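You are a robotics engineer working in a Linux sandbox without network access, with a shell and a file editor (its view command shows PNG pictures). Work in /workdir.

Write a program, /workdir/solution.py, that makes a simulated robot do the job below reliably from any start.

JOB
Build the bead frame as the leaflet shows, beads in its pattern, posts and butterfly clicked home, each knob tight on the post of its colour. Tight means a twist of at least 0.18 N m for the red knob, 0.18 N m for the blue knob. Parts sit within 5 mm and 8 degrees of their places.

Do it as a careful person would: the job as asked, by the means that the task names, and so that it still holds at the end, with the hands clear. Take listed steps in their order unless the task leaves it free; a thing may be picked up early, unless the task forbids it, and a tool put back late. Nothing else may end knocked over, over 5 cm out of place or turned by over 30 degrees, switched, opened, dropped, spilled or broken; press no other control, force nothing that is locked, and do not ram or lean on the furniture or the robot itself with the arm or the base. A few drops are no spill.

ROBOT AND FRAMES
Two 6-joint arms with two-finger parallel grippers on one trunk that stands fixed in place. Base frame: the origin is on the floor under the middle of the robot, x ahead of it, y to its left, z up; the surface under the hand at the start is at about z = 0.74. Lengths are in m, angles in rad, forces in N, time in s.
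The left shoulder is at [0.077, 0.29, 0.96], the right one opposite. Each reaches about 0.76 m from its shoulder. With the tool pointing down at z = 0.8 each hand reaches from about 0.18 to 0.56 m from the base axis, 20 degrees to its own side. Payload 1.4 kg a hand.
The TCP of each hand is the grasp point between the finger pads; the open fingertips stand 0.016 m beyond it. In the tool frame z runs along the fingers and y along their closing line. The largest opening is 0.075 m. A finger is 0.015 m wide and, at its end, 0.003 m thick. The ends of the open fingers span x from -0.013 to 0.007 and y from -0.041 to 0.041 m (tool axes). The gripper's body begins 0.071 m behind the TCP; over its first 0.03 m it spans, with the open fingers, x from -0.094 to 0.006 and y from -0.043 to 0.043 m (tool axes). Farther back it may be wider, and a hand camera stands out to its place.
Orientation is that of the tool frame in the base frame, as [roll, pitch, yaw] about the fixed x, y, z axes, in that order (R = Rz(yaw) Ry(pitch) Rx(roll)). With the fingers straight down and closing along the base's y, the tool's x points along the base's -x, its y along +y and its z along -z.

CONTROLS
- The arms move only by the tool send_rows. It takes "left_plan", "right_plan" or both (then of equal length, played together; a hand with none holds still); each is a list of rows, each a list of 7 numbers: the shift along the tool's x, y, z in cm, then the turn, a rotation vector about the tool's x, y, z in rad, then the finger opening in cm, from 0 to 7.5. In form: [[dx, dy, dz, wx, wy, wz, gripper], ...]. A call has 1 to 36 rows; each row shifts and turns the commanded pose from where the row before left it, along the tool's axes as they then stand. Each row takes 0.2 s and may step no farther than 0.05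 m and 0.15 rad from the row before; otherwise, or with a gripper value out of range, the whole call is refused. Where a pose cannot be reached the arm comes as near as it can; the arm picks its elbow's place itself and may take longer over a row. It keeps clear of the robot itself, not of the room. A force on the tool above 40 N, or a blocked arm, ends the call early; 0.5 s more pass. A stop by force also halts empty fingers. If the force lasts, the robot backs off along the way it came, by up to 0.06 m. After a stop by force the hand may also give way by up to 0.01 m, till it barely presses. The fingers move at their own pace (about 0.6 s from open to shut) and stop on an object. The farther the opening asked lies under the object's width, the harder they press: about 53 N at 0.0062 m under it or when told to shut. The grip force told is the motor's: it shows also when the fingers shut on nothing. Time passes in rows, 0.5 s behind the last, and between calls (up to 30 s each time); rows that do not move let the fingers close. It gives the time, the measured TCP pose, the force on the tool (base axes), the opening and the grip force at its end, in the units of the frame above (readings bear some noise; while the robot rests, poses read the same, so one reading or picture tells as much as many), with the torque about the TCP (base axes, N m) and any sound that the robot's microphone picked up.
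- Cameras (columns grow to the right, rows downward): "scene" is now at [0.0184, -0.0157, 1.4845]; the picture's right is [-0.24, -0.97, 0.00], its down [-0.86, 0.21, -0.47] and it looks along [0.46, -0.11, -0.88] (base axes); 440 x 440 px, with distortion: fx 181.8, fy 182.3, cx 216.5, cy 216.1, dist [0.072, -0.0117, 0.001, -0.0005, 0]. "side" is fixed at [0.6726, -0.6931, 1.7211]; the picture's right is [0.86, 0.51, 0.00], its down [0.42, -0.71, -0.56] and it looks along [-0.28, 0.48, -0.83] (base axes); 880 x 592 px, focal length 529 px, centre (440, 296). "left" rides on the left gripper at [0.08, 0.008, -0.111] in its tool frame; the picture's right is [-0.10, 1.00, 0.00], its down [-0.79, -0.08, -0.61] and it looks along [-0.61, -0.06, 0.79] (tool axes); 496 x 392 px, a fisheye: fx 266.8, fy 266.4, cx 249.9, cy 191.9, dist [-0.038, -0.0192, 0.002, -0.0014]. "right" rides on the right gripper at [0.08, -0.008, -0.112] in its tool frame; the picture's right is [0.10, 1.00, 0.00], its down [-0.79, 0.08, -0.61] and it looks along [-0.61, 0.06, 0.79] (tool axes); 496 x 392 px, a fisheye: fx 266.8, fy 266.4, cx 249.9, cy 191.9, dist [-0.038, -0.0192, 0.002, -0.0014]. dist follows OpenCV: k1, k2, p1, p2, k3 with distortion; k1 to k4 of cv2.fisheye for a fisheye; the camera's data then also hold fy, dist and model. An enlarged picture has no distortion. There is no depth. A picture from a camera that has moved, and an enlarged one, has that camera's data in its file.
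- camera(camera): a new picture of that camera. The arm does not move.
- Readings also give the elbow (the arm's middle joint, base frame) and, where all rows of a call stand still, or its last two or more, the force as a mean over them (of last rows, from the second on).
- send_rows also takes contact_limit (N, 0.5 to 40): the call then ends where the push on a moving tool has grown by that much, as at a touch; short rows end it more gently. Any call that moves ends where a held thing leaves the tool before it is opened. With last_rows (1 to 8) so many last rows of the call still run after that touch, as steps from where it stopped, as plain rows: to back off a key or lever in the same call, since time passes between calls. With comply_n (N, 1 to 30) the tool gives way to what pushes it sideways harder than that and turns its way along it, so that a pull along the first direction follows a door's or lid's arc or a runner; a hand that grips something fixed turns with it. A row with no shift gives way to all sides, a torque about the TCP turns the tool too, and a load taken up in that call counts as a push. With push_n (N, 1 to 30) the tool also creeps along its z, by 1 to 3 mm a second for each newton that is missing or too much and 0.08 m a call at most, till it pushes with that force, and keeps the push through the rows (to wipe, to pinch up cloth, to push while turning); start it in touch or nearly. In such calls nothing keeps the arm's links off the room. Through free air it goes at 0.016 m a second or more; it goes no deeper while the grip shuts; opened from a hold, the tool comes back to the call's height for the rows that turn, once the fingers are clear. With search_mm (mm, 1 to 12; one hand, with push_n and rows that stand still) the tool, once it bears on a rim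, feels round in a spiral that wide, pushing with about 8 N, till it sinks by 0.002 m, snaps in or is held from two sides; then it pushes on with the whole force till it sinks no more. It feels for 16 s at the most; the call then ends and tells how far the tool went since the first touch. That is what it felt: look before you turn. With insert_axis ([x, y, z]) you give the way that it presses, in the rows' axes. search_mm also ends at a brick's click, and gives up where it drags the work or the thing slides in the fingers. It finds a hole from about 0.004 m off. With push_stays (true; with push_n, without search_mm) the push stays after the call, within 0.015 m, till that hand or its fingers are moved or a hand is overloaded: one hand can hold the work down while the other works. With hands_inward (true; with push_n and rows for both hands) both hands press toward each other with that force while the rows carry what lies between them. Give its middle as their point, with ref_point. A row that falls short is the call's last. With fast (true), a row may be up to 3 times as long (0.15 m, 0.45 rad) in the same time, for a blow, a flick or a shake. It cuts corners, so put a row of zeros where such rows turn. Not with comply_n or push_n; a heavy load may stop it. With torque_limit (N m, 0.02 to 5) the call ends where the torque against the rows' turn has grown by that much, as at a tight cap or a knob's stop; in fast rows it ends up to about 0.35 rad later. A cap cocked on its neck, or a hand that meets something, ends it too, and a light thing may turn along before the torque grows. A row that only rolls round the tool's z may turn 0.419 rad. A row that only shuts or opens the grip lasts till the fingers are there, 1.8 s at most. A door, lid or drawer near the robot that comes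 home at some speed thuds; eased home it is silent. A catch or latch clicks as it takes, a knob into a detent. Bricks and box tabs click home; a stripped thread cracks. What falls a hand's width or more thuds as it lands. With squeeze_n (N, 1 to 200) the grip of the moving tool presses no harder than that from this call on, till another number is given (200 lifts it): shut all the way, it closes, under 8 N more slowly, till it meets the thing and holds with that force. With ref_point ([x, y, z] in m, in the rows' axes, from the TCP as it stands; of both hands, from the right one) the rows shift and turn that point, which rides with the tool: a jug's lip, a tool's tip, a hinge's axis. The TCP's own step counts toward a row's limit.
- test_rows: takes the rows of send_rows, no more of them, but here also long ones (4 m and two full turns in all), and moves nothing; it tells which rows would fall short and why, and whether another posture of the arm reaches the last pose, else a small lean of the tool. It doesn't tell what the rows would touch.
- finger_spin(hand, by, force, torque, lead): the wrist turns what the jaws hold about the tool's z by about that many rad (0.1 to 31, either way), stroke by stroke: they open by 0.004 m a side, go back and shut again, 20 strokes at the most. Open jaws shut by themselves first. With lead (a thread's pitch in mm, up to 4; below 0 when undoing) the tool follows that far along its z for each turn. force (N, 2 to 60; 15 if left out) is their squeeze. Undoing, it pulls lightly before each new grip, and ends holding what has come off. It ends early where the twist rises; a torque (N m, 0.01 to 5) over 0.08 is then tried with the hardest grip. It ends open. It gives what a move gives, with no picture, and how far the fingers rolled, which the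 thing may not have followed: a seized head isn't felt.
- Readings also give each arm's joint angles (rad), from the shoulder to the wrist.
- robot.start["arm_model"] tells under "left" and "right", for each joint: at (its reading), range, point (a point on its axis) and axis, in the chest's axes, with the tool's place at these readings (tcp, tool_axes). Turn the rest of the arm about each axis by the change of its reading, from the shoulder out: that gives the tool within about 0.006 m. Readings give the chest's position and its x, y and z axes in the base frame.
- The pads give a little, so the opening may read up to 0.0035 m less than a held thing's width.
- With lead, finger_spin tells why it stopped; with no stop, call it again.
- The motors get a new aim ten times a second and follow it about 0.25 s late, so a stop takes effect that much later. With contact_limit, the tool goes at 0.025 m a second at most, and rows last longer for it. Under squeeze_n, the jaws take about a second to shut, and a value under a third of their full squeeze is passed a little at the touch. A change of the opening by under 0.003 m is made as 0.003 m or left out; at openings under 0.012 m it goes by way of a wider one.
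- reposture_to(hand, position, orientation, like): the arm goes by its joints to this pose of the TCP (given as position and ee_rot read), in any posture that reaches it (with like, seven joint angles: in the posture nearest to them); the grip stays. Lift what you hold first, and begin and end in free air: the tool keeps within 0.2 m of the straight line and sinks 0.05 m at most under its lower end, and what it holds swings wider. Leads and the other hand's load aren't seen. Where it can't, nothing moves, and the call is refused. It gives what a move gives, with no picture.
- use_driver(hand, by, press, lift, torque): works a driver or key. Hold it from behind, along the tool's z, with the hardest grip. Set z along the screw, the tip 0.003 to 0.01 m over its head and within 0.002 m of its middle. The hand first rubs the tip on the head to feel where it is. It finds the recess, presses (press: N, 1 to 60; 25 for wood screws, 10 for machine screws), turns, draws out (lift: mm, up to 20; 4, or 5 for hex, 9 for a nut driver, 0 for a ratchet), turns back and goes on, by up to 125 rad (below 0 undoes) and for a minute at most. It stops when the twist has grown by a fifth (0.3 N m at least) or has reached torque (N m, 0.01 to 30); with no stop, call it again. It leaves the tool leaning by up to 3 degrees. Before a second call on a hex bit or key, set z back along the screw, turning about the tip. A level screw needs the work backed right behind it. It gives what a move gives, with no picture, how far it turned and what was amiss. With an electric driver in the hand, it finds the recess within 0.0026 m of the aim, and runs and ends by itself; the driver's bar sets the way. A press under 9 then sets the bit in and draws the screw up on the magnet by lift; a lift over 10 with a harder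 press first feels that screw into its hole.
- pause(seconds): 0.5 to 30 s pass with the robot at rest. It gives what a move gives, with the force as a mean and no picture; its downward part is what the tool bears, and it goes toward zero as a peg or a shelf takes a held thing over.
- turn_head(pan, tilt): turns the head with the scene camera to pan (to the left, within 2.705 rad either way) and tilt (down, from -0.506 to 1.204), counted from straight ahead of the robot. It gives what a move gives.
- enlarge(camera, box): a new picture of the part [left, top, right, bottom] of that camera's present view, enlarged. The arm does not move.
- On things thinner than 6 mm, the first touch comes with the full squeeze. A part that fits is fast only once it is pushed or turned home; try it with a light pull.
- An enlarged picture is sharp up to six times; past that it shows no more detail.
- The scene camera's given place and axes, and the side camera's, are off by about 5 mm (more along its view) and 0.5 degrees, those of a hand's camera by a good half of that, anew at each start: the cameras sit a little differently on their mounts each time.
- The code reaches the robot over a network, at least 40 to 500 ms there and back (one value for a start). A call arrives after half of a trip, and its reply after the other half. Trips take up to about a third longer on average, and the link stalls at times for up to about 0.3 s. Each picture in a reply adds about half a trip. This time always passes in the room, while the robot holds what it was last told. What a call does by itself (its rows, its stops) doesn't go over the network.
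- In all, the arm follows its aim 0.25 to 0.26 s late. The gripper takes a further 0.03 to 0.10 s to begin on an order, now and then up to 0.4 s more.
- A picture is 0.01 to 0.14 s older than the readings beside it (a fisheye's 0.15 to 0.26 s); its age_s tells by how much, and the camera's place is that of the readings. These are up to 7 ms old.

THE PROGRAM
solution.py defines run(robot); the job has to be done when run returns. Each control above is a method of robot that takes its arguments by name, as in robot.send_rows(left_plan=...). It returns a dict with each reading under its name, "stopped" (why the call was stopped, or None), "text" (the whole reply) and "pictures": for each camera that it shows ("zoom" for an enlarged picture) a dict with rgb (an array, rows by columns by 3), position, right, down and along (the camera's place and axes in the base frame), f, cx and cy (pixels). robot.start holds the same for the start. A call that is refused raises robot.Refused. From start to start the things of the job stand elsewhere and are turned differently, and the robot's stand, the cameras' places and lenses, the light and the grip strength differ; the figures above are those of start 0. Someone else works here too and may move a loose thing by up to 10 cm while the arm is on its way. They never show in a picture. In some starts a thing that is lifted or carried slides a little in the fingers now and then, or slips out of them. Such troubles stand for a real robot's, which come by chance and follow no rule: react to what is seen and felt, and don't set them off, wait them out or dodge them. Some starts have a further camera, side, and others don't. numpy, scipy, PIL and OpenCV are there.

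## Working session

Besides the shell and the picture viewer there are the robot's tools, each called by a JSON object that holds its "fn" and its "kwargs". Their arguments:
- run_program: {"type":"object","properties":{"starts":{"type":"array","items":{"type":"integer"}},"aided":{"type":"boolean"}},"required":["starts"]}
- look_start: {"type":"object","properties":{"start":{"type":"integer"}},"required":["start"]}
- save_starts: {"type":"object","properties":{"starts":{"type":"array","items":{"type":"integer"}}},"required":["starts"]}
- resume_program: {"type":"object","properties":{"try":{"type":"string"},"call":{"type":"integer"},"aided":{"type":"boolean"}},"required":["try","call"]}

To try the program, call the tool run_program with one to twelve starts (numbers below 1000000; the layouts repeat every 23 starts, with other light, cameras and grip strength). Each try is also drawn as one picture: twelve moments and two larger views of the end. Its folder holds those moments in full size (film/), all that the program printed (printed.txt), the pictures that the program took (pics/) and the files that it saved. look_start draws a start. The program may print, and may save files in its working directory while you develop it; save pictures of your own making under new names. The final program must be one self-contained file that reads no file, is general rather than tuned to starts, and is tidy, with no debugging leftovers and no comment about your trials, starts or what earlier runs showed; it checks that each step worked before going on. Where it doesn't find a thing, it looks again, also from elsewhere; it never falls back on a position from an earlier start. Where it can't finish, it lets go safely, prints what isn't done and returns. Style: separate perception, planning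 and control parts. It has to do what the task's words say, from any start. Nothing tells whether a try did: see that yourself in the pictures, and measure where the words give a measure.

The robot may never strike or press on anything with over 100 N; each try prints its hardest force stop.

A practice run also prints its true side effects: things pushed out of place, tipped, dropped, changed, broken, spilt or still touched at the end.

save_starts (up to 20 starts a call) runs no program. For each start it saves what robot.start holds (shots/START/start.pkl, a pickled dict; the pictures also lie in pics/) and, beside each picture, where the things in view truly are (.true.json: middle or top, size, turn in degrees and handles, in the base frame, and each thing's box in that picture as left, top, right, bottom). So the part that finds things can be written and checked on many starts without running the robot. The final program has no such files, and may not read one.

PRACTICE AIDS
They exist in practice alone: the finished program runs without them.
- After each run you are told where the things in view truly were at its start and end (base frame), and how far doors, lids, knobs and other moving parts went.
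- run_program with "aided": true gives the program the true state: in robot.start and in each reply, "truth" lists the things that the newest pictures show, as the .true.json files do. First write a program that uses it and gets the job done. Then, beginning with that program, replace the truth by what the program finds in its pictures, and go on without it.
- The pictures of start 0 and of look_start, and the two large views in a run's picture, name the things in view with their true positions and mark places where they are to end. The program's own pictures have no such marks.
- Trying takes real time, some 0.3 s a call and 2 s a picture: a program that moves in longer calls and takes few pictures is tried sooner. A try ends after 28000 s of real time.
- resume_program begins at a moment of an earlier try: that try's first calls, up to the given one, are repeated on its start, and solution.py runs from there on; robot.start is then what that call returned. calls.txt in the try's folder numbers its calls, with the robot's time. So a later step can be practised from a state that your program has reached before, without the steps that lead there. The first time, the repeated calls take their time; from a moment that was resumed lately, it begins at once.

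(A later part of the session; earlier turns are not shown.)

```bash
cd /workdir && cat src/f_planning.py
```

```text
# ======================================================================================
# Planning: clearances, paths, grasps, and where to put things.
# ======================================================================================

ROOMY, TIGHT = 0.013, 0.0015             # clearance in free moves, and the least next to a part
SPARE = 0.009                            # between an open finger and the part it is about to take
ALOFT = np.array([[0.0, 1.3, 1.3, 1.57], [0.3, 1.0, 0.9, 1.57]])         # middle joints that carry the hand over the frame
JOINT_LEVERS = np.array([0.45, 0.45, 0.35, 0.22, 0.16, 0.12])
FINGER_SKIN = np.vstack([skin(gripper_solids(0)[2:3], 0.006), skin(gripper_solids(0)[3:4], 0.010)])
HAND_SKIN = {hand: np.vstack([skin(PALM, 0.013), skin(camera_solids(hand), 0.008)]) for hand in SIDES}
TRUNK = {hand: trunk_bodies(hand) for hand in SIDES}


def strain(model, tools):
    """A cost for tool poses that bring joints near the ends of their ranges; infinite beyond them."""
    margin = model.slack(model.solve(tools))
    return np.where(margin > 0.05, 3 * np.clip(1 - margin / 0.3, 0, 1) ** 2, np.inf)


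def raised(poses, height):
    return shift(z=height) @ poses


class Room:
    """What one arm has to keep clear of, with its fingers so far open and perhaps a load (thing, pose in the tool)."""

    def __init__(self, model, things, opening, load=None, margin=ROOMY):
        self.model, self.margin, self.far = model, margin, margin + 0.012
        finger = FINGER_SKIN + Y * opening / 2
        self.points = np.vstack([finger, finger * (1, -1, 1), HAND_SKIN[model.hand]]
                                + ([apply(load[1], load[0].shape.skin)] if load else []))
        self.bodies = bodies_of(things) + TRUNK[model.hand]
        boxes = np.array([apply(pose, solid.bounds) for pose, solid in self.bodies])
        self.low, self.high = boxes.min(1) - self.far, boxes.max(1) + self.far

    def clearance(self, joints):
        """The distance to the nearest obstacle for each posture."""
        tools, (_, elbow, end, wrist, motor) = forward(self.model.hand, joints)
        links = [elbow + (end - elbow) * t for t in (0.3, 0.5, 0.7, 0.85, 1)] + [(end + wrist) / 2, wrist, motor]
        tools, links = self.model.root @ tools, apply(self.model.root, np.stack(links, 1))
        least = np.full(len(joints), self.far)
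        for points, radius in ((apply(tools, self.points), 0.0), (links, 0.053)):
            low, high = points.min(1) - radius, points.max(1) + radius
            least = np.minimum(least, low[:, 2] - TABLE)
            close = ((low[None] < self.high[:, None]) & (high[None] > self.low[:, None])).all(-1)
            for i in np.flatnonzero(close.any(1)):
                (pose, solid), rows = self.bodies[i], np.flatnonzero(close[i])
                some = points[rows]
                row, column = np.nonzero(((some > self.low[i] - radius) & (some < self.high[i] + radius)).all(-1))
                np.minimum.at(least, rows[row], solid.distance(apply(inverse(pose), some[row, column])) - radius)
        return least

    def clearance_at(self, tools, slack=0.03):
        """The same for tool poses; negative where one is out of reach."""
        joints = self.model.solve(np.reshape(tools, (-1, 4, 4)))
        return np.where(self.model.slack(joints) > slack, self.clearance(joints), -1)

    def way_out(self, tool, least=0.03, roomy=ROOMY):
        """The end of a straight move from a tight place into the open, or None."""
        back, inward = -tool[:3, 2], tool[:3, 0]
        steps = np.r_[0, 0.006, np.arange(0.012, 0.14 if roomy == ROOMY else 0.2, 0.012)]
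        slack = min(0.03, self.model.slack(self.model.solve(tool)) - 0.02)
        for way in (back, Z, unit(back + Z), unit(back + inward), inward):
            tools = np.array([frame(way * step) @ tool for step in steps])
            clear = self.clearance_at(tools[:7], slack)
            if not (clear[-1] > roomy and least <= steps[6]) and clear[1:].min() > min(0, clear[0] - 0.001):
                clear = np.r_[clear, self.clearance_at(tools[7:], slack)]
            passable = np.cumprod(clear >= min(clear[0] - 0.0005, 0.003)) > 0
            free = np.flatnonzero(passable & (clear > roomy) & (steps[:len(clear)] >= least))
            if len(free):
                return tools[free[0]]
        return None

    def exits(self, start, goal):
        """Postures that are likely to lead out of tight places, or over everything."""
        tools = self.model.tool(np.array([start, goal]))
        steps = (0.03, 0.06, 0.1, 0.17, 0.25)
        beside = [frame(way * step) @ tool for tool in tools for step in steps
                  for aside in (tool[:3, 0], -tool[:3, 0], -tool[:3, 2]) for way in (aside, unit(Z + aside))]
        above = [raised(tool, step) for tool in tools for step in steps]
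        aloft = [np.r_[joints[0], pitches, joints[5]] for joints in np.linspace(start, goal, 4) for pitches in ALOFT]
        return np.vstack([self.model.solve(np.array(beside + above)), aloft])

    def path(self, start, goal):
        """Postures that lead from start to goal through the open, or None.

        It tries the shortest route through scattered postures; where that is blocked, ways near by get a toll.
        """
        ends = self.clearance(np.array([start, goal])) - 0.001

        def spare(joints):
            allowed = np.full(len(joints), self.margin)
            for end, clear in zip((start, goal), ends):
                away = np.linalg.norm((joints - end) * JOINT_LEVERS, axis=1)
                allowed = np.minimum(allowed, clear + 0.03 * away + 0.12 * np.maximum(away - 0.08, 0))
            return self.clearance(joints) - allowed

        def blockage(a, b):
            joints = np.linspace(a, b, int(np.linalg.norm((a - b) * JOINT_LEVERS) / 0.010) + 3)
            for some in (joints[2::5], joints):
                if (room := spare(some)).min() < 0:
                    return some[np.argmin(room)]
            return None

        def toll(place):
            away = np.linalg.norm((nodes - place) * JOINT_LEVERS, axis=1)
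            return 0.04 * (away[:, None] + away - lengths < 0.015)

        verdicts, random = {(0, 1): blockage(start, goal)}, np.random.default_rng(0)
        nodes, more = np.array([start, goal]), self.exits(start, goal)
        if verdicts[0, 1] is None:
            return nodes
        for scatter in (0.15, 0.25, 0.35, 0.5, 0.7):
            middles = start + (goal - start) * np.clip(random.uniform(-0.2, 1.2, (90, 1)), 0, 1)
            more = np.vstack([more, middles + random.normal(size=middles.shape) * scatter * (0.7, 1, 1, 1, 0.5, 1)])
            nodes, more = np.vstack([nodes, more[(self.model.slack(more) > 0.07) & (spare(more) > 0.001)]]), more[:0]
            lengths = np.linalg.norm((nodes[:, None] - nodes) * JOINT_LEVERS, axis=2)
            costs = lengths + 0.02 + sum(toll(place) for place in verdicts.values() if place is not None)
            for _ in range(70):
                for (i, j), place in verdicts.items():
                    costs[i, j] = costs[j, i] = lengths[i, j] if place is None else np.inf
                before = dijkstra(costs, indices=0, return_predecessors=True)[1]
                if before[1] < 0:
                    break
                route = [1]
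                while route[0] != 0:
                    route.insert(0, before[route[0]])
                for edge in (tuple(sorted(pair)) for pair in zip(route, route[1:])):
                    if edge not in verdicts:
                        verdicts[edge] = blockage(nodes[edge[0]], nodes[edge[1]])
                    if verdicts[edge] is not None:
                        costs += toll(verdicts[edge])
                        break
                else:
                    return nodes[route]
        return None


@functools.lru_cache
def grasps_of(kind):
    """All ways to hold a part: the tool's poses in its frame, the widths between the pads, and costs."""
    poses, widths, costs = [], [], []
    angles = np.arange(0, 360, 5) * DEG
    for (point, axis, width, cost), sign in itertools.product(SHAPES[kind].pinches, (1, -1)):
        down = -Z if abs(axis[2]) < 0.5 else X
        axes = np.c_[np.cross(sign * axis, down), sign * axis, down] @ spins(1, angles)
        for short, extra in ((0, 0), (0.005, 0.4), (0.009, 1.5), (0.0125, 3)):
            poses += [frame(point - short * a[:, 2], a) for a in axes]
            widths += [width] * len(axes)
            costs += [cost + extra] * len(axes)
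    poses, costs = np.array(poses), np.array(costs)
    if SHAPES[kind].tall:                                       # the camera should see past a tall part to its foot
        eyes = unit(apply(poses, CAMERA_PLACE[None])[:, 0])
        costs += 4 * np.clip(1 - np.hypot(eyes[:, 0], eyes[:, 1]) / 0.3, 0, 1)
    return poses, np.array(widths), costs


def slant_cost(tools, most=70 * DEG):
    slant = np.arccos(np.clip(-tools[..., 2, 2], -1, 1))
    return np.where(slant < most, slant ** 2, np.inf)


class Goal:
    """Where a part is to go: its equal end poses, and how far above them it comes in.

    slide: how far it may slide down by itself. slant: how far from straight down the hand may point.
    """

    def __init__(self, poses, rise, slide=0.0, slant=70 * DEG):
        self.poses, self.rise, self.slide, self.slant = np.array(poses), rise, slide, slant


class Transfer:
    """A plan to take a thing with one hand and bring it to one of a goal's poses."""

    def __init__(self, cost, hand, thing, grasp, width, end):
        self.cost, self.hand, self.thing, self.grasp, self.width, self.end = cost, hand, thing, grasp, width, end


def opening_for(width, spare=SPARE):
    return min(WIDEST, width + 2 * spare)


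def in_stand(thing):
    return thing.kind in STAND_DEPTH and lean(thing.pose) < 0.5


def lift_height(thing):
    """How far a thing must rise to come free of the table, or of the stand it is in."""
    return STAND_DEPTH[thing.kind] + 0.016 if in_stand(thing) else 0.024


def tightness(clearance):
    return 3 * max(0, 1 - clearance / 0.008) ** 2 if clearance > TIGHT else np.inf


class Planner:
    """Chooses hand and grasp for one thing among the others."""

    def __init__(self, models, thing, others):
        self.models, self.thing, self.others = models, thing, others
        grasps, self.widths, costs = grasps_of(thing.kind)
        tips = apply(thing.pose @ grasps, np.array([(x, 0, z) for x, z, _ in FINGER[:2]]))
        rises = np.maximum(0, TABLE + 0.002 - tips[..., 2].min(1))               # that keep the fingertips off the table
        self.grasps, self.costs = grasps.copy(), costs + np.where(rises < 0.007, 500 * rises, np.inf)
        self.grasps[:, :3, 3] += np.outer(rises, thing.pose[2, :3])
        for failed in thing.failed_grasps:
            self.costs = self.costs + 2.0 * (np.einsum("nij,ij->n", self.grasps[:, :3, :3], failed[:3, :3]) > 2.85)
        self.taking, self.placing = {}, {}

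    def taking_cost(self, hand, index):
        """The cost of the tightness around a grasp where the thing is now."""
        if (hand, index) not in self.taking:
            tool, width = self.thing.pose @ self.grasps[index], self.widths[index]
            room = Room(self.models[hand], self.others + [self.thing], opening_for(width))
            cost = tightness(room.clearance_at(tool)[0] + (0.002 if width > 0.058 else 0))
            if cost < np.inf:
                lifted = between(tool, raised(tool, lift_height(self.thing)), 2)
                if Room(self.models[hand], self.others, width).clearance_at(lifted).min() < TIGHT or room.way_out(tool) is None:
                    cost = np.inf
            self.taking[hand, index] = cost
        return self.taking[hand, index]

    def descent(self, hand, grasp, width, end, goal):
        """The cost of bringing the thing down to an end pose, and how far above it the hand has to let go."""
        tool = end @ grasp
        key = (hand, width, goal.rise) + tuple(np.round(tool[:3].ravel(), 4) + 0.0)
        if key not in self.placing:
            heights = np.linspace(goal.rise + 0.008, 0, int(goal.rise / 0.008) + 2)
            room = Room(self.models[hand], self.others, opening_for(width, 0.005))
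            clear = room.clearance_at(np.array([raised(tool, h) for h in heights]))
            limits = np.where(heights <= goal.slide, 0.005, TIGHT) if goal.slide else TIGHT
            count = int(np.cumprod(clear > limits).sum())
            cost, above = np.inf, heights[max(count - 1, 0)]
            if count and above <= goal.slide:
                placed = Thing(self.thing.kind, end)
                if Room(self.models[hand], self.others + [placed], opening_for(width, 0.005)).way_out(raised(tool, above), 0.01) is not None:
                    cost = tightness(clear[:count].min()) + 25 * above
            self.placing[key] = cost, above
        return self.placing[key]

    def end_costs(self, hand, grasps, goal):
        """The costs of posture for each grasp (rows) at each of the goal's poses (columns)."""
        tools = goal.poses[None] @ grasps[:, None]
        costs = slant_cost(tools, goal.slant)
        some = np.isfinite(costs)
        costs[some] += np.maximum(*(strain(self.models[hand], raised(tools[some], h)) for h in (goal.slide, goal.rise + 0.012)))
        return costs

    def transfer(self, goal, hands=SIDES, effort=250):
        """The best direct way to bring the thing to the goal, or None."""
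        options = []
        tools = self.thing.pose @ self.grasps
        for hand in hands:
            costs = self.costs + slant_cost(tools)
            usable = np.flatnonzero(np.isfinite(costs))
            costs[usable] += np.maximum(*(strain(self.models[hand], raised(tools[usable], h)) for h in (0, lift_height(self.thing))))
            usable = usable[np.isfinite(costs[usable])]
            totals = costs[usable, None] + self.end_costs(hand, self.grasps[usable], goal)
            options += [(totals[i, j], hand, usable[i], j) for i, j in zip(*np.nonzero(np.isfinite(totals)))]
        best, spent = None, len(self.taking) + len(self.placing)
        for cost, hand, index, j in sorted(options):
            work = len(self.taking) + len(self.placing) - spent
            if best and (cost + 25 * max(0, goal.slide - 0.04) > best.cost - 0.1 or work > effort / 3) or work > effort:
                break
            cost += self.taking_cost(hand, index)
            if cost < (best.cost if best else np.inf):
                cost += self.descent(hand, self.grasps[index], self.widths[index], goal.poses[j], goal)[0]
                if cost < (best.cost if best else np.inf):
                    best = Transfer(cost, hand, self.thing, self.grasps[index], self.widths[index], goal.poses[j])
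        return best

    def best_end(self, hand, grasp, width, goal):
        """The goal's pose that suits a thing already held by this grasp, or None."""
        costs = self.end_costs(hand, grasp[None], goal)[0]
< truncated lines 276-277 >
...j in np.argsort(costs)[:16] if costs[j] < np.inf]
        return goal.poses[min(totals)[1]] if totals and min(totals)[0] < np.inf else None


HOVER = 0.008                            # a part waits this far above the place where it first touches
RAIL_SEAT = BASE_TOP - TENON + POST_TOP
ROD_TOP = BASE_TOP - ROD_DEPTH + ROD_LENGTH
KNOB_REACH = 0.355                       # from the shoulder, for a hand that points straight down on a knob


class Step:
    """One part to build in, with its seat on the base.

    depth: how far it goes down from its first touch. short: how far above its seat a light push leaves it.
    slide and slant are those of its goal.
    """

    def __init__(self, kind, x, z, depth, short=0.0, slide=0.0, slant=70 * DEG):
        self.kind, self.seat, self.depth, self.short = kind, shift(x, 0, z), depth, short
        self.slide, self.slant, self.part = slide, slant, None

    def goal(self, base):
        return Goal(base @ self.seat @ SHAPES[self.kind].twins, self.depth + HOVER, self.slide, self.slant)


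def building_steps(pattern):
    """The leaflet's steps in their order."""
    steps = [Step("rod", x, BASE_TOP - ROD_DEPTH, ROD_DEPTH) for x in ROD_PLACES]
    for layer, kinds in enumerate(pattern):
        z = BASE_TOP + layer * BEAD_HEIGHT
        steps += [Step(kind, x, z, ROD_TOP - z, slide=ROD_TOP - z - 0.025) for kind, x in zip(kinds, ROD_PLACES)]
    steps += [Step(colour + " post", x, BASE_TOP - TENON, TENON, 0.001) for colour, x in POST_PLACES.items()]
    steps += [Step("rail", 0, RAIL_SEAT, STUD_TOP - POST_TOP)]
    steps += [Step(colour + " knob", x, RAIL_SEAT + RAIL_HEIGHT, STUD_TOP - POST_TOP - RAIL_HEIGHT, 0.0075, slant=3 * DEG)
              for colour, x in POST_PLACES.items()]
    return steps + [Step("butterfly", 0, RAIL_SEAT + RAIL_HEIGHT - PEG, PEG, 0.001, slant=33 * DEG)]


KNOB_GRASP = frame(Z * 0.022, DOWN)


def about_knob(knob, yaws):
    """Tool poses that hold the knob from above at these yaws."""
    return np.array([flat(*knob.pose[:2, 3], yaw, knob.pose[2, 3]) @ KNOB_GRASP for yaw in yaws])


def stroke(model, knob, tool, way):
    """Tool poses about the knob, from the tool's yaw to the end of the wrist's range; way is -1 for clockwise."""
    poses = about_knob(knob, heading(tool @ inverse(KNOB_GRASP)) + way * np.arange(0, 4.6, 0.06))
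    joints = model.solve(poses)
    roll = joints[:, 5] * np.sign(np.median(np.diff(joints[:, 5])))
    others = model.slack(np.c_[joints[:, :5], np.zeros(len(joints))])
    return poses[:max(1, int(np.cumprod((roll < JOINT_RANGE[5, 1] - 0.2) & (others > 0.03)).sum()))]


def reaches(models, points):
    """The level distances of points from the left and the right shoulder."""
    return np.stack([model.reach(points) for model in models.values()], -1)


class Floor:
    """A map of how far each cell of the table is from each thing, and from the table's edge."""

    def __init__(self, things, table):
        self.things, self.table = things, table
        self.distances = [self.distance_map(thing) for thing in things]

    @staticmethod
    def cells(points):
        return (points[..., :2] - MAP_CORNER) / CELL

    def distance_map(self, thing):
        free = np.ones(MAP_SIZE[::-1], np.float32)
        for pose, solid in thing.bodies():
            hull = cv2.convexHull(self.cells(apply(pose, solid.corners)).astype(np.float32))
            paint(MAP_SIZE, hull[:, 0], 0, free)
        return cv2.distanceTransform(free.astype(np.uint8), cv2.DIST_L2, 5) * CELL

    @staticmethod
    def footprints(shape, poses):
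        sparse = shape.skin[np.unique(np.round(apply(poses[0], shape.skin)[:, :2] / 0.012), axis=0, return_index=True)[1]]
        return apply(poses, sparse)[..., :2]

    def distances_to(self, shape, poses):
        """For each pose of the shape, its distance from each thing."""
        cells = np.round(self.cells(self.footprints(shape, poses))).astype(int)
        column, row = np.moveaxis(np.clip(cells, 0, np.array(MAP_SIZE) - 1), -1, 0)
        return np.array([distance[row, column].min(1) for distance in self.distances]).T

    def room(self, shape, poses):
        """For each pose of the shape: its distance from each thing, and from the table's edge."""
        points = self.footprints(shape, poses)
        return self.distances_to(shape, poses), np.minimum(points - self.table[0], self.table[1] - points).min((1, 2))


def building_sites(models, base, things, table):
    """Poses for the base from which the arms can do every step, the best first, each with the things in its way."""
    others = [thing for thing in things if thing is not base]
    poses = np.array([flat(x, y, yaw * DEG) for yaw in (90, 75, 105, 60, 120) for x in np.arange(0.28, 0.401, 0.01)
                      for y in np.arange(-0.34, 0.341, 0.015)])
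    poses = poses @ turn(Z * np.pi * (base.pose[1, 0] < 0))
    floor = Floor(others, table)
    room, edge = floor.room(base.shape, poses)
    fixed = np.array([thing.kind in ("stand", "leaflet") or thing.kind in STAND_DEPTH for thing in others])
    in_way = (room < np.where(fixed, 0.015, 0.020)) | (floor.room(SHAPES["rail"], poses)[0] < 0.06) & ~fixed
    posts = reaches(models, apply(poses, np.outer(list(POST_PLACES.values()), X)))
    rods = reaches(models, apply(poses, np.outer(ROD_PLACES, X))).max(1)
    costs = in_way.sum(1) + 2 * np.abs(poses[:, 0, 0]) + 30 * np.clip(posts.min(2).max(1) - 0.325, 0, 1)
    costs += 40 * np.clip(0.035 - edge, 0, 1) + 40 * np.clip(0.05 - room[:, fixed].min(1), 0, 1)
    for thing in others:
        taking = reaches(models, thing.centre)
        placing = posts.max(1) if "post" in thing.kind else rods
        if thing.kind not in ("stand", "leaflet") and "knob" not in thing.kind:
            effort = 5 * np.clip(taking - 0.55, 0, 1) + 5 * np.clip(placing - 0.42, 0, 1)
            costs += np.minimum(np.where((taking < 0.68) & (placing < 0.60), effort, np.inf).min(1), 1.5 + 3 * (thing.kind in STAND_DEPTH))
    costs[(edge < 0.012) | (in_way & fixed).any(1) | (posts.min(2).max(1) > KNOB_REACH) | (posts.min((1, 2)) < 0.22)] = np.inf
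    return [(poses[i], [thing for thing, hit in zip(others, in_way[i]) if hit]) for i in np.argsort(costs) if costs[i] < np.inf]


def stopover(models, thing, others, table, goal, keep_clear=()):
    """A transfer to a free place on the table from which the thing can go on to the goal, or at least nearer to that."""
    shape, planner = thing.shape, Planner(models, thing, others)
    floor = Floor(others + list(keep_clear), table)
    places = np.array([(x, y) for x in np.arange(0.22, 0.62, 0.02) for y in np.arange(-0.8, 0.6, 0.02)])
    tall = np.array([apply(other.pose, other.shape.corners)[:, 2].max() > TABLE + 0.06 or other in keep_clear
                     for other in floor.things])
    target = reaches(models, goal.poses[0, :3, 3])
    beyond = 100 * (target - KNOB_REACH) if goal.slant < 0.1 else 10 * (target - 0.47)
    onward = (8 * np.abs(reaches(models, places) - 0.34) + np.maximum(beyond, 0)).min(1)
    giving = (8 * np.clip(reaches(models, places) - 0.42, 0, 1) + 100 * (reaches(models, places) > 0.66) + 20 * np.clip(
        reaches(models, thing.centre) - max(0.6, reaches(models, thing.centre).min()), 0, 1)).min(1)
    fallback = None
    for rest in sorted((rest for rest in shape.rests if lean(rest) < lean(thing.pose) + 0.5 or len(shape.rests) == 1), key=lean):
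        round_ = lean(rest) < 0.1 and shape.order > 4
        yaws = np.arange(0, 360 / shape.order if lean(rest) < 0.1 else 360, 30) * DEG
        options = []
        for yaw in yaws[:1] if round_ else yaws:
            poses = np.array([shift(*place) for place in places]) @ flat(0, 0, yaw) @ rest
            room, edge = floor.room(shape, poses)
            costs = onward + giving + np.linalg.norm(places - thing.centre[:2], axis=1)
            costs += 60 * np.clip(np.where(tall, 0.075, 0.04) - room, 0, 1).max(1) + 50 * np.clip(0.06 - edge, 0, 1)
            costs[(room < np.where(tall, 0.03, 0.02)).any(1) | (edge < 0.015)] = np.inf
            for _ in range(8):
                options.append((costs.min(), poses[np.argmin(costs)]))
                costs[np.linalg.norm(places - places[np.argmin(costs)], axis=1) < 0.05] = np.inf
        for cost, pose in sorted(options, key=lambda option: option[0])[:16]:
            plan = cost < 50 and planner.transfer(Goal(pose @ shape.twins, 0.02, 0.008 * (lean(rest) > 1)), effort=80)
            if plan and Planner(models, Thing(thing.kind, pose), others + list(keep_clear)).transfer(goal, effort=80):
                return plan
            fallback = fallback or plan
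    return fallback or None


def resting_place(models, hand, load, others, table):
    """A free place on the table where the hand can put what it holds, at worst just as it is held; or None."""
    shape, floor, options = load.thing.shape, Floor(others, table), []
    as_held = frame(axes=load.thing.pose[:3, :3]) @ frame(-shape.centre)
    as_held = raised(as_held, -apply(as_held, shape.corners)[:, 2].min())
    places = np.array([(x, y) for x in np.arange(0.22, 0.62, 0.02) for y in np.arange(-0.8, 0.6, 0.02)])
    places = places[np.abs(models[hand].reach(places) - 0.38) < 0.15]
    for rest, yaw in itertools.product(shape.rests + [as_held], np.arange(0, 360, 30) * DEG):
        poses = np.array([shift(*place) for place in places]) @ flat(0, 0, yaw) @ rest
        room, edge = floor.room(shape, poses)
        costs = 5 * np.abs(models[hand].reach(places) - 0.36) + 60 * np.clip(0.07 - np.minimum(room.min(1), edge), 0, 1)
        costs += 20 if rest is as_held else 3 * lean(rest)
        options += [(costs[i], poses[i]) for i in np.argsort(costs)[:12:4] if min(room[i].min(), edge[i]) > 0.015]
    planner = Planner(models, load.thing, others)
    for _, pose in sorted(options, key=lambda option: option[0]):
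        end = planner.best_end(hand, inverse(load.pose), load.width, Goal(pose @ shape.twins, 0.03, 0.022))
        if end is not None:
            return end
    return None


def rake(models, thing, others):
    """For a thing out of reach: a hand, and the poses in which its shut fingers draw the thing nearer by its far rim.

    Rolled on its side, the hand can lie flatter and so reach farther than it can for a grasp.
    The hook is how far the fingertips get below the rim; short of the rim, they press on the top.
    """
    hand = min(models, key=lambda hand: models[hand].reach(thing.centre))
    model, floor, room = models[hand], Floor(others, None), Room(models[hand], others, 0.0)
    corners = apply(thing.pose, thing.shape.corners) - thing.centre
    azimuth = np.arctan2(*(thing.centre - shoulder(hand))[1::-1])
    ways = [(length, swerve) for length in (0.08, 0.06, 0.04) for swerve in np.array([0, 12, -12, 24, -24]) * DEG
            if floor.distances_to(thing.shape, np.array([flat(0, 0, azimuth + swerve, 0) @ shift(-length * share) @ turn(
                -Z * (azimuth + swerve)) for share in (0.5, 0.75, 1)]) @ thing.pose).min() > 0.010]
    options = itertools.product(ways, (0.009, 0.006, 0.003, 0.0, -0.002, -0.004), np.arange(44, 70, 3) * DEG,
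                                np.array([90, -90, 105, -105, 75, -75]) * DEG)

    def cost(option):
        (length, swerve), hook, slant, roll = option
        return slant ** 2 - 25 * length + abs(swerve) - 200 * hook + 3 * abs(np.cos(roll))

    for (length, swerve), hook, slant, roll in sorted(options, key=cost):
        outward, slope = flat(0, 0, azimuth + swerve)[:3, 0], 83 * DEG - slant
        rim = corners[np.argmax(corners @ (outward * np.sin(slope) + Z * np.cos(slope)))]
        start = thing.centre + outward * (rim @ outward + hook / np.tan(slope)) + Z * (rim[2] + 0.003 - max(hook, 0.005))
        steps = np.linspace(0, length + 0.005, 7)
        axes = spins(2, azimuth + swerve) @ spins(1, 1.5 * steps - slant) @ DOWN @ spins(2, roll)
        tools = np.array([frame(start - outward * step, a) for step, a in zip(steps, axes)]) @ shift(z=-FINGERTIP)
        if model.slack(model.solve(tools)).min() > 0.06 and all(
                room.clearance_at(some).min() > 0.005 for some in (tools[::6], tools[1:6], raised(tools[::6], 0.03))):
            return hand, tools
    return None


def lookouts(room, points, things, count, farthest=0.45):
    """Varied postures in the open from which the hand's camera sees most of the points."""
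    random, target = np.random.default_rng(0), points.mean(0)
    joints = random.uniform((-1.2, -0.2, 0.8, 0.2, 1.2, -1.5), (1.2, 1.3, 2.2, 1.4, 1.95, 1.5), (6000, 6))
    tools = room.model.tool(joints)
    cameras = tools @ room.model.mount
    rays = target - cameras[:, :3, 3]
    distances = np.linalg.norm(rays, axis=1)
    good = ((unit(rays) * cameras[:, :3, 2]).sum(1) > np.cos(32 * DEG)) & (unit(rays)[:, 2] < -0.5) & (distances > 0.16)
    good &= (tools[:, 2, 2] < -0.6) & (tools[:, 0, 3] > 0.2)
    good = np.flatnonzero(good & (distances < max(farthest, np.min(distances[good], initial=9) + 0.1)))[:250]
    good = good[room.clearance(joints[good]) > room.margin + 0.005] if len(good) else good
    hand, shares = gripper_solids(WIDEST), []
    for i in good:
        seen = unit(apply(inverse(cameras[i]), points))[:, 2] > np.cos(42 * DEG)
        shares.append((seen & ~hidden(cameras[i, :3, 3], points, [(tools[i], s) for s in hand] + bodies_of(things))).mean())
    chosen, shares = [], np.array(shares)
    while len(chosen) < count and shares.max(initial=0) > 0.3:
        apart = np.min([np.linalg.norm((joints[good] - other) * (1, 1, 1, 1, 1, 0.5), axis=1) for other in chosen], 0) if chosen else 0
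        best = np.argmax((2 * np.minimum(shares, 0.8) - 2 * distances[good] + np.minimum(apart, 1.0)) - 9 * (shares <= 0.3))
        chosen.append(joints[good[best]])
        shares[best] = 0
    return chosen


def showing_pose(room, tool, load, things, across_base, head):
    """A pose near the tool's in which the cameras see the load against a background of another colour."""
    options, model = [], room.model
    for offset in (0, 0.04, -0.04, 0.065, -0.065):
        pose = frame(offset * across_base) @ tool
        if room.clearance_at(between(tool, pose, 6)).min() > 0.008:
            views = [blank_view(pose @ model.mount, [(pose, solid) for solid in gripper_solids(load.width)])]
            views += [blank_view(head, arm_bodies(model, model.solve(pose), load.width))] * int(load.thing.shape.tall)
            bodies, merit = Thing(load.thing.kind, pose @ load.pose).bodies(), 0
            foot = min(apply(place, solid.corners)[:, 2].min() for place, solid in bodies) + TENON * ("post" in load.thing.kind)
            for view in views:
                heights = outline(view, bodies, bodies_of(things) + view.blinds)[0][:, 2]
                merit += np.sqrt(len(heights) + 5 * (heights < foot + 0.02).sum())
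            options.append((merit * (1 - abs(offset)), offset))
    return frame(max(options, default=(0, 0))[1] * across_base) @ tool
```

```bash
cd /workdir && cat dev/hooks.py dev/lg.sh dev/ed.py build.sh; cat dev/replay.py | head -60
```

```text
# ---------------- dev hooks (not part of the final program) ----------------
import pickle, time, traceback, base64, zlib
from PIL import Image
np.set_printoptions(precision=4, suppress=True, linewidth=200)
LOGF = open('log.txt', 'w'); CALLS = [0, 0.0]; VIEWS = []
def log(*a):
    if a == ('',): return
    LOGF.write(f'[{CALLS[0]} {CALLS[1]:.0f}s] ' + ' '.join(str(x) for x in a) + '\n'); LOGF.flush()
def mm(d): return '(' + ' '.join(f'{v*1000:.1f}' for v in d[:3]) + ' | ' + ' '.join(f'{v/DEG:.1f}' for v in d[3:]) + ')'
class Spy:
    def __init__(s, r): s.__dict__['r'] = r
    def __getattr__(s, n):
        f = getattr(s.r, n)
        if n in ('start', 'Refused'): return f
        def g(**k):
            r = f(**k); CALLS[0] += 1; CALLS[1] = r.get('t', CALLS[1])
            if 'truth' in r: watch(r['truth'])
            extra = [l for l in r['text'].split('\n') if l and not l.startswith(('left', 'right', 't:', 'chest', 'head'))]
            opts = {a: b for a, b in k.items() if not a.endswith('_plan') and a != 'insert_axis'}
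            if n not in ('enlarge', 'camera', 'turn_head') and (extra or r['stopped']):
                h = k.get('hand') or ('left' if 'left_plan' in k else 'right')
                log('  call', n, h, opts, 'F', r.get(h + '_ft_force'), 'w', r.get(h + '_width'), ' / '.join(extra)[:420])
            return r
        return g
_fit = fit_outline; QUIET = [False]
def overlay(view, solids, poses):
    im = np.ascontiguousarray(np.clip(view.rgb, 0, 255).astype(np.uint8))
    for pose, col in poses:
        for s in solids:
            if view.local(apply(pose, s.corners))[:, 2].min() > 0.01:
                cv2.polylines(im, [np.round(np.clip(view.silhouette(pose, s), -3000, 3000) * 8).astype(np.int32)], True, col, 1, cv2.LINE_AA, 3)
    return im
def kind_of(solids):
    return next((k for k, s in SHAPES.items() if solids[0] is s.solids[0]), '?')
def keep(view, tag, **k):
    VIEWS.append(dict(tag=tag, rgb=np.clip(view.raw, 0, 255).astype(np.uint8), focal=view.focal, middle=view.middle, pose=view.pose, **k))
    pickle.dump(VIEWS, open('views.pkl', 'wb'))
_vinit = View.__init__
def vinit(s, rgb, *a, **k): _vinit(s, rgb, *a, **k); s.raw = rgb
View.__init__ = vinit
def traced(cls, *names):
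    for n in names:
        def wrap(f, n=n):
            def g(s, *a, **k):
                log(n, *[getattr(x, 'kind', getattr(x, 'hand', '')) for x in a]); return f(s, *a, **k)
            return g
        setattr(cls, n, wrap(getattr(cls, n)))
def checkpoint(w, tag=''):
    class P(pickle.Pickler):
        def persistent_id(s, o):
            if isinstance(o, Spy): return 'robot'
            if isinstance(o, Shape): return next(k for k, v in SHAPES.items() if v is o)
            if isinstance(o, type) and o.__name__ in globals(): return 'class ' + o.__name__
    import io
    for l in w.cameras.lenses.values(): l['rgb'] = np.zeros(l['rgb'].shape[:2] + (0,), np.uint8)
    f = io.BytesIO(); P(f, 2).dump(w); open(f'ck{CALLS[0]:04d}.pkl', 'wb').write(f.getvalue()); log('CHECKPOINT', tag)
def restore(robot, blob, call):
    import io
    class U(pickle.Unpickler):
        def persistent_load(s, k): return robot if k == 'robot' else globals()[k[6:]] if k.startswith('class ') else SHAPES[k]
    CALLS[0] = call
    return U(io.BytesIO(zlib.decompress(base64.b64decode(blob)))).load()
def snap(w, name, points, pad, tag):
    v = w.cameras.look(name, points, pad); Image.fromarray(np.clip(v.raw, 0, 255).astype(np.uint8)).save(f's{CALLS[0]:04d}_{tag}.jpg', quality=90); return v
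_locate = locate
def locate(views, solids, pose, doubt, others=(), turns=(0,)):
    f = _locate(views, solids, pose, doubt, others, turns); k = kind_of(solids)
    log('  fit', k, len(views), mm(difference(f.pose, pose)), f'sup {f.support:.2f} mer {f.merit:.2f} n {f.seen:.0f}')
    pics(f'f{CALLS[0]:04d}_{k.replace(" ", "")}.jpg', [overlay(v, solids, [(pose, (255, 0, 255)), (f.pose, (0, 255, 255))]) for v in views])
    return f
def pics(name, ims):
    h = max(i.shape[0] for i in ims); Image.fromarray(np.hstack([np.pad(i, ((0, h - i.shape[0]), (0, 0), (0, 0))) for i in ims])).save(name, quality=85)
RESUME = None
TRACEF = open('trace.txt', 'w'); _finish = Arm.finish
def finish(s, reply, options):
    r = read_pose(reply, s.hand)
    TRACEF.write(f"[{CALLS[0]}] {s.hand} at {r[:3,3].round(4)} read-cmd {mm(difference(r, s.command))} trim {mm(s.trim)} F {reply[s.hand+'_ft_force']} M {reply[s.hand+'_moment']} w {reply[s.hand+'_width']} {'PUSH' if 'push_n' in options else ''} {'STOP' if reply['stopped'] else ''}\n"); TRACEF.flush()
    return _finish(s, reply, options)
Arm.finish = finish
_refine = Workshop.refine
def refine(s, name, solids, pose, others, doubt, start, otherwise=None, also=()):
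    views = s.cameras.close_ups(name, [(start, solid) for solid in solids], others); views = views and [*views, *also]
    f = views and fit_outline(views, solids, pose, doubt, others, 8.0, start); k = kind_of(solids)
    if f:
        log('  refine', k, len(views), mm(difference(f.pose, start)), f'sup {f.support:.2f} mer {f.merit:.2f} n {f.seen:.0f} z {f.pose[2,3]:.4f}')
        pics(f'r{CALLS[0]:04d}_{k.replace(" ", "")}.jpg', [overlay(v, solids, [(f.pose, (0, 255, 255))]) for v in views])
    return f.pose if f and f.support > 0.55 else otherwise
Workshop.refine = refine
def side_snap(w, points, tag, pad=0.0):
    if not hasattr(side_snap, 'p'): side_snap.p = w.robot.camera(camera='side')['pictures']['side']
    p = side_snap.p; v = View(p['rgb'], p['f'], (p['cx'], p['cy']), given_pose(p)); px = v.pixels(points)
    c = (px.min(0)+px.max(0))/2; h = max(np.ptp(px, axis=0).max()/2, 40)
    z = w.robot.enlarge(camera='side', box=[int(x) for x in (*c-h, *c+h)])['pictures']['zoom']
    Image.fromarray(z['rgb']).save(f's{CALLS[0]:04d}_{tag}.jpg', quality=92)
TRUTH = {}
def watch(things):
    for name in {t['name'] for t in things}:
        for t in (t for t in things if t['name'] == name):
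            c = np.array(t['centre']); known = TRUTH.setdefault(name, [])
            if not any(np.linalg.norm(c - k) < 0.004 for k in known):
                known.append(c)
                if CALLS[0] > 30: log('    truth', name, t['centre'], 'yaw', t.get('yaw'), 'tilt', t.get('tilt'))
_measure = Workshop.measure; LOOKS = []; _look = Cameras.look
def look(s, *a, **k):
    v = _look(s, *a, **k); v.call = CALLS[0]; LOOKS[:] = [v]; return v
Cameras.look = look
DUMP = open('fits.pkl', 'wb')
def plain(bodies): return [(p, (s.corners.astype(np.float32), s.colour)) for p, s in bodies]
_locate2 = locate
def locate(views, solids, pose, doubt, others=(), turns=(0,)):
    f = _locate2(views, solids, pose, doubt, others, turns)
    if hasattr(views[0], 'call'):
        corners = apply(pose, np.vstack([s.bounds for s in solids]))
        near = [b for b in others if any(v.near([b], corners, 60) for v in views)]
        pickle.dump(dict(kind=kind_of(solids), views=[(v.call, v.focal, v.middle, v.pose, plain(v.blinds)) for v in views], solids=None if kind_of(solids) != 'base' or len(solids) == 3 else plain([(0, s) for s in solids]),
                         pose=pose, doubt=doubt, others=plain(near), turns=turns, fit=f.pose, merit=f.merit, support=f.support), DUMP); DUMP.flush()
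    return f
_print = print
def print(*a): log('PRINT', *a); (_print(*a) if not str(a[0]).startswith('Trouble') else None)
_cal = Workshop.calibrate
def calibrate(s, count):
    _cal(s, count); log('  calibrated', len(s.cameras.calibration.sightings), *[(h, (m.errors[:6] / DEG).round(1).tolist(), (m.shift * 1000).round().tolist()) for h, m in s.models.items()])
    if count == 3: checkpoint(s, 'ready')
Workshop.calibrate = calibrate
_build = Job.build
def build(s, step):
    log('BUILD', s.done, step.kind); _build(s, step); s.done += 1; checkpoint(s, 'built %d' % s.done); s.done -= 1
Job.build = build
traced(Workshop, 'take', 'draw_nearer', 'put_down', 'recover', 'look_again', 'calibrate')
traced(Job, 'hover', 'set_up_base', 'empty_hand')
_la = Workshop.look_again
def look_again(s):
    old = list(s.things); _la(s)
    log('  gone', [(t.kind, t.centre.round(3).tolist()) for t in old if t not in s.things], 'new', [(t.kind, t.centre.round(3).tolist(), round(lean(t.pose) / DEG), round(t.merit, 2)) for t in s.things if t not in old],
        'missing', [k for k, n in KIT.items() if sum(t.kind == k for t in s.things) < n], 'base', s.base.pose[:2, 3], round(heading(s.base.pose) / DEG, 1))
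    top = LAST_TOP[0]; im = np.ascontiguousarray(np.clip(top.rgb, 0, 255).astype(np.uint8))
    for b in bodies_of(s.things): cv2.polylines(im, [np.round(np.clip(top.silhouette(*b), -3000, 3000) * 8).astype(np.int32)], True, (0, 255, 255), 1, cv2.LINE_AA, 3)
    Image.fromarray(im).save(f't{CALLS[0]:04d}_top.jpg', quality=88)
Workshop.look_again = look_again
LAST_TOP = [None]; _top_view = top_view
def top_view(*a, **k): LAST_TOP[0] = _top_view(*a, **k); return LAST_TOP[0]
_take = Workshop.take
def take(s, plan):
    t = plan.thing.pose @ plan.grasp
    log('  plan', plan.hand, plan.thing.kind, plan.thing.centre.round(3), 'slant', round(np.arccos(-t[2, 2]) / DEG), 'cost', round(plan.cost, 1), 'to', plan.end[:3, 3].round(3)); return _take(s, plan)
Workshop.take = take
_run = run
def run(robot):
    t0 = time.time()
    try:
        if RESUME:
            job = restore(Spy(robot), *RESUME)
            job.__dict__.setdefault('site', job.base.pose)
            if 'patch' in globals(): patch(job)
            try:
                for step in job.steps[job.done:]:
                    job.persist(job.build, step); job.done += 1
            except Trouble as trouble: print('Giving up', trouble)
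            job.wind_up()
        else: _run(Spy(robot))
    except Exception:
        log(traceback.format_exc()); _print(traceback.format_exc()[-400:])
    log('real', round(time.time() - t0), 'cpu', round(time.process_time()))
#!/bin/bash
# lg.sh RUN [from [to]]: condensed log
awk -F'[][ ]' -v a=${2:-0} -v b=${3:-99999} '$2>=a && $2<=b' runs/$1/log.txt | grep -v "${X:-  fit\|refine\|  miss\|  bear\|CHECKPOINT\|empty_hand\| take \|hover\|release\|  click\|stroke\|twists}" | cut -c1-${W:-210}
def sub(f,a,b,n=1):
    s=open(f).read(); assert s.count(a)>=1,(f,a); open(f,'w').write(s.replace(a,b,n))
def between(f,a,b,new):
    s=open(f).read(); i=s.index(a); j=s.index(b,i) if b else len(s); open(f,'w').write(s[:i]+new+s[j:])
A,B,C,D,E,P,G,H,J=['/workdir/src/'+n+'.py' for n in 'a_geometry b_parts c_robot d_vision e_survey f_planning g_control h_workshop i_job'.split()]
#!/bin/bash
# ./build.sh [dev files] [runs/X/ckNNNN.pkl]: joins src/*.py into solution.py (and dev/sol.py for offline tests)
cd /workdir
python3 - "$@" <<'PY'
import sys,glob,base64,zlib
s='\n\n'.join(open(f).read().rstrip('\n')+'\n' for f in sorted(glob.glob('src/*.py')))
open('dev/sol.py','w').write(s)
if not sys.argv[1:]: s=''.join(l for l in s.splitlines(True) if not l.lstrip().startswith('log('))
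if sys.argv[1:]!=['-n']:
    for f in sys.argv[1:]:
        if f.endswith('.pkl'): s+=f"\nRESUME=({base64.b64encode(zlib.compress(open(f,'rb').read()))!r},{int(f[-8:-4])})\n"
        else: s+='\n\n'+open(f).read()
    open('solution.py','w').write(s)
    compile(s,'solution.py','exec')
PY
"""replay.py RUNGLOB kinds...: re-runs stored locate() calls with the present code"""
from ck import *
def records(run):
    f=open(f'/workdir/runs/{run}/fits.pkl','rb')
    while True:
        try: yield pickle.load(f)
        except Exception: return
G={}
def views_of(run,r):
    out=[]
    for call,focal,middle,pose,blinds in r['views']:
        f=picfile(run,call);rgb=np.array(Image.open(f+'.png').convert('RGB'))
        name='scene' if rgb.shape[0]==440 else 'left' if json.load(open(f+'.json')).get('camera',None)=='left' else None
        if name is None:
            tool=blinds[0][0];name=min(('left','right'),key=lambda h:np.linalg.norm((inverse(tool)@pose)[1,3]-(.008 if h=='left' else -.008)))
        if (run,name) not in G: G[run,name]=white_balance(name,{'rgb':np.array(Image.open(f'/workdir/runs/{run}/pics/000_{name}.png').convert('RGB'))})
        out.append(View(rgb*G[run,name],focal,middle,pose,[(p,Solid(*s)) for p,s in blinds]))
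    return out
def solids_of(r):
    if r['solids']: return [Solid(*s) for _,s in r['solids']]
    return SHAPES[r['kind']].details
def again(run,r): return locate(views_of(run,r),solids_of(r),r['pose'],r['doubt'],[(p,Solid(*s)) for p,s in r['others']],r['turns'])
if __name__=='__main__':
    for d in sorted(glob.glob(f'/workdir/runs/{sys.argv[1]}*')):
        run=os.path.basename(d)
        for r in records(run):
            if any(k in r['kind'] for k in sys.argv[2:]):
                f=again(run,r);z=lambda p:apply(p,SHAPES[r['kind']].corners)[:,2].min()
                print(run[9:],r['views'][0][0],r['kind'],f"mer {r['merit']:.2f}->{f.merit:.2f} n {f.seen:.0f} z {z(r['fit']):.4f}->{z(f.pose):.4f}",mm(difference(f.pose,r['fit'])))
```

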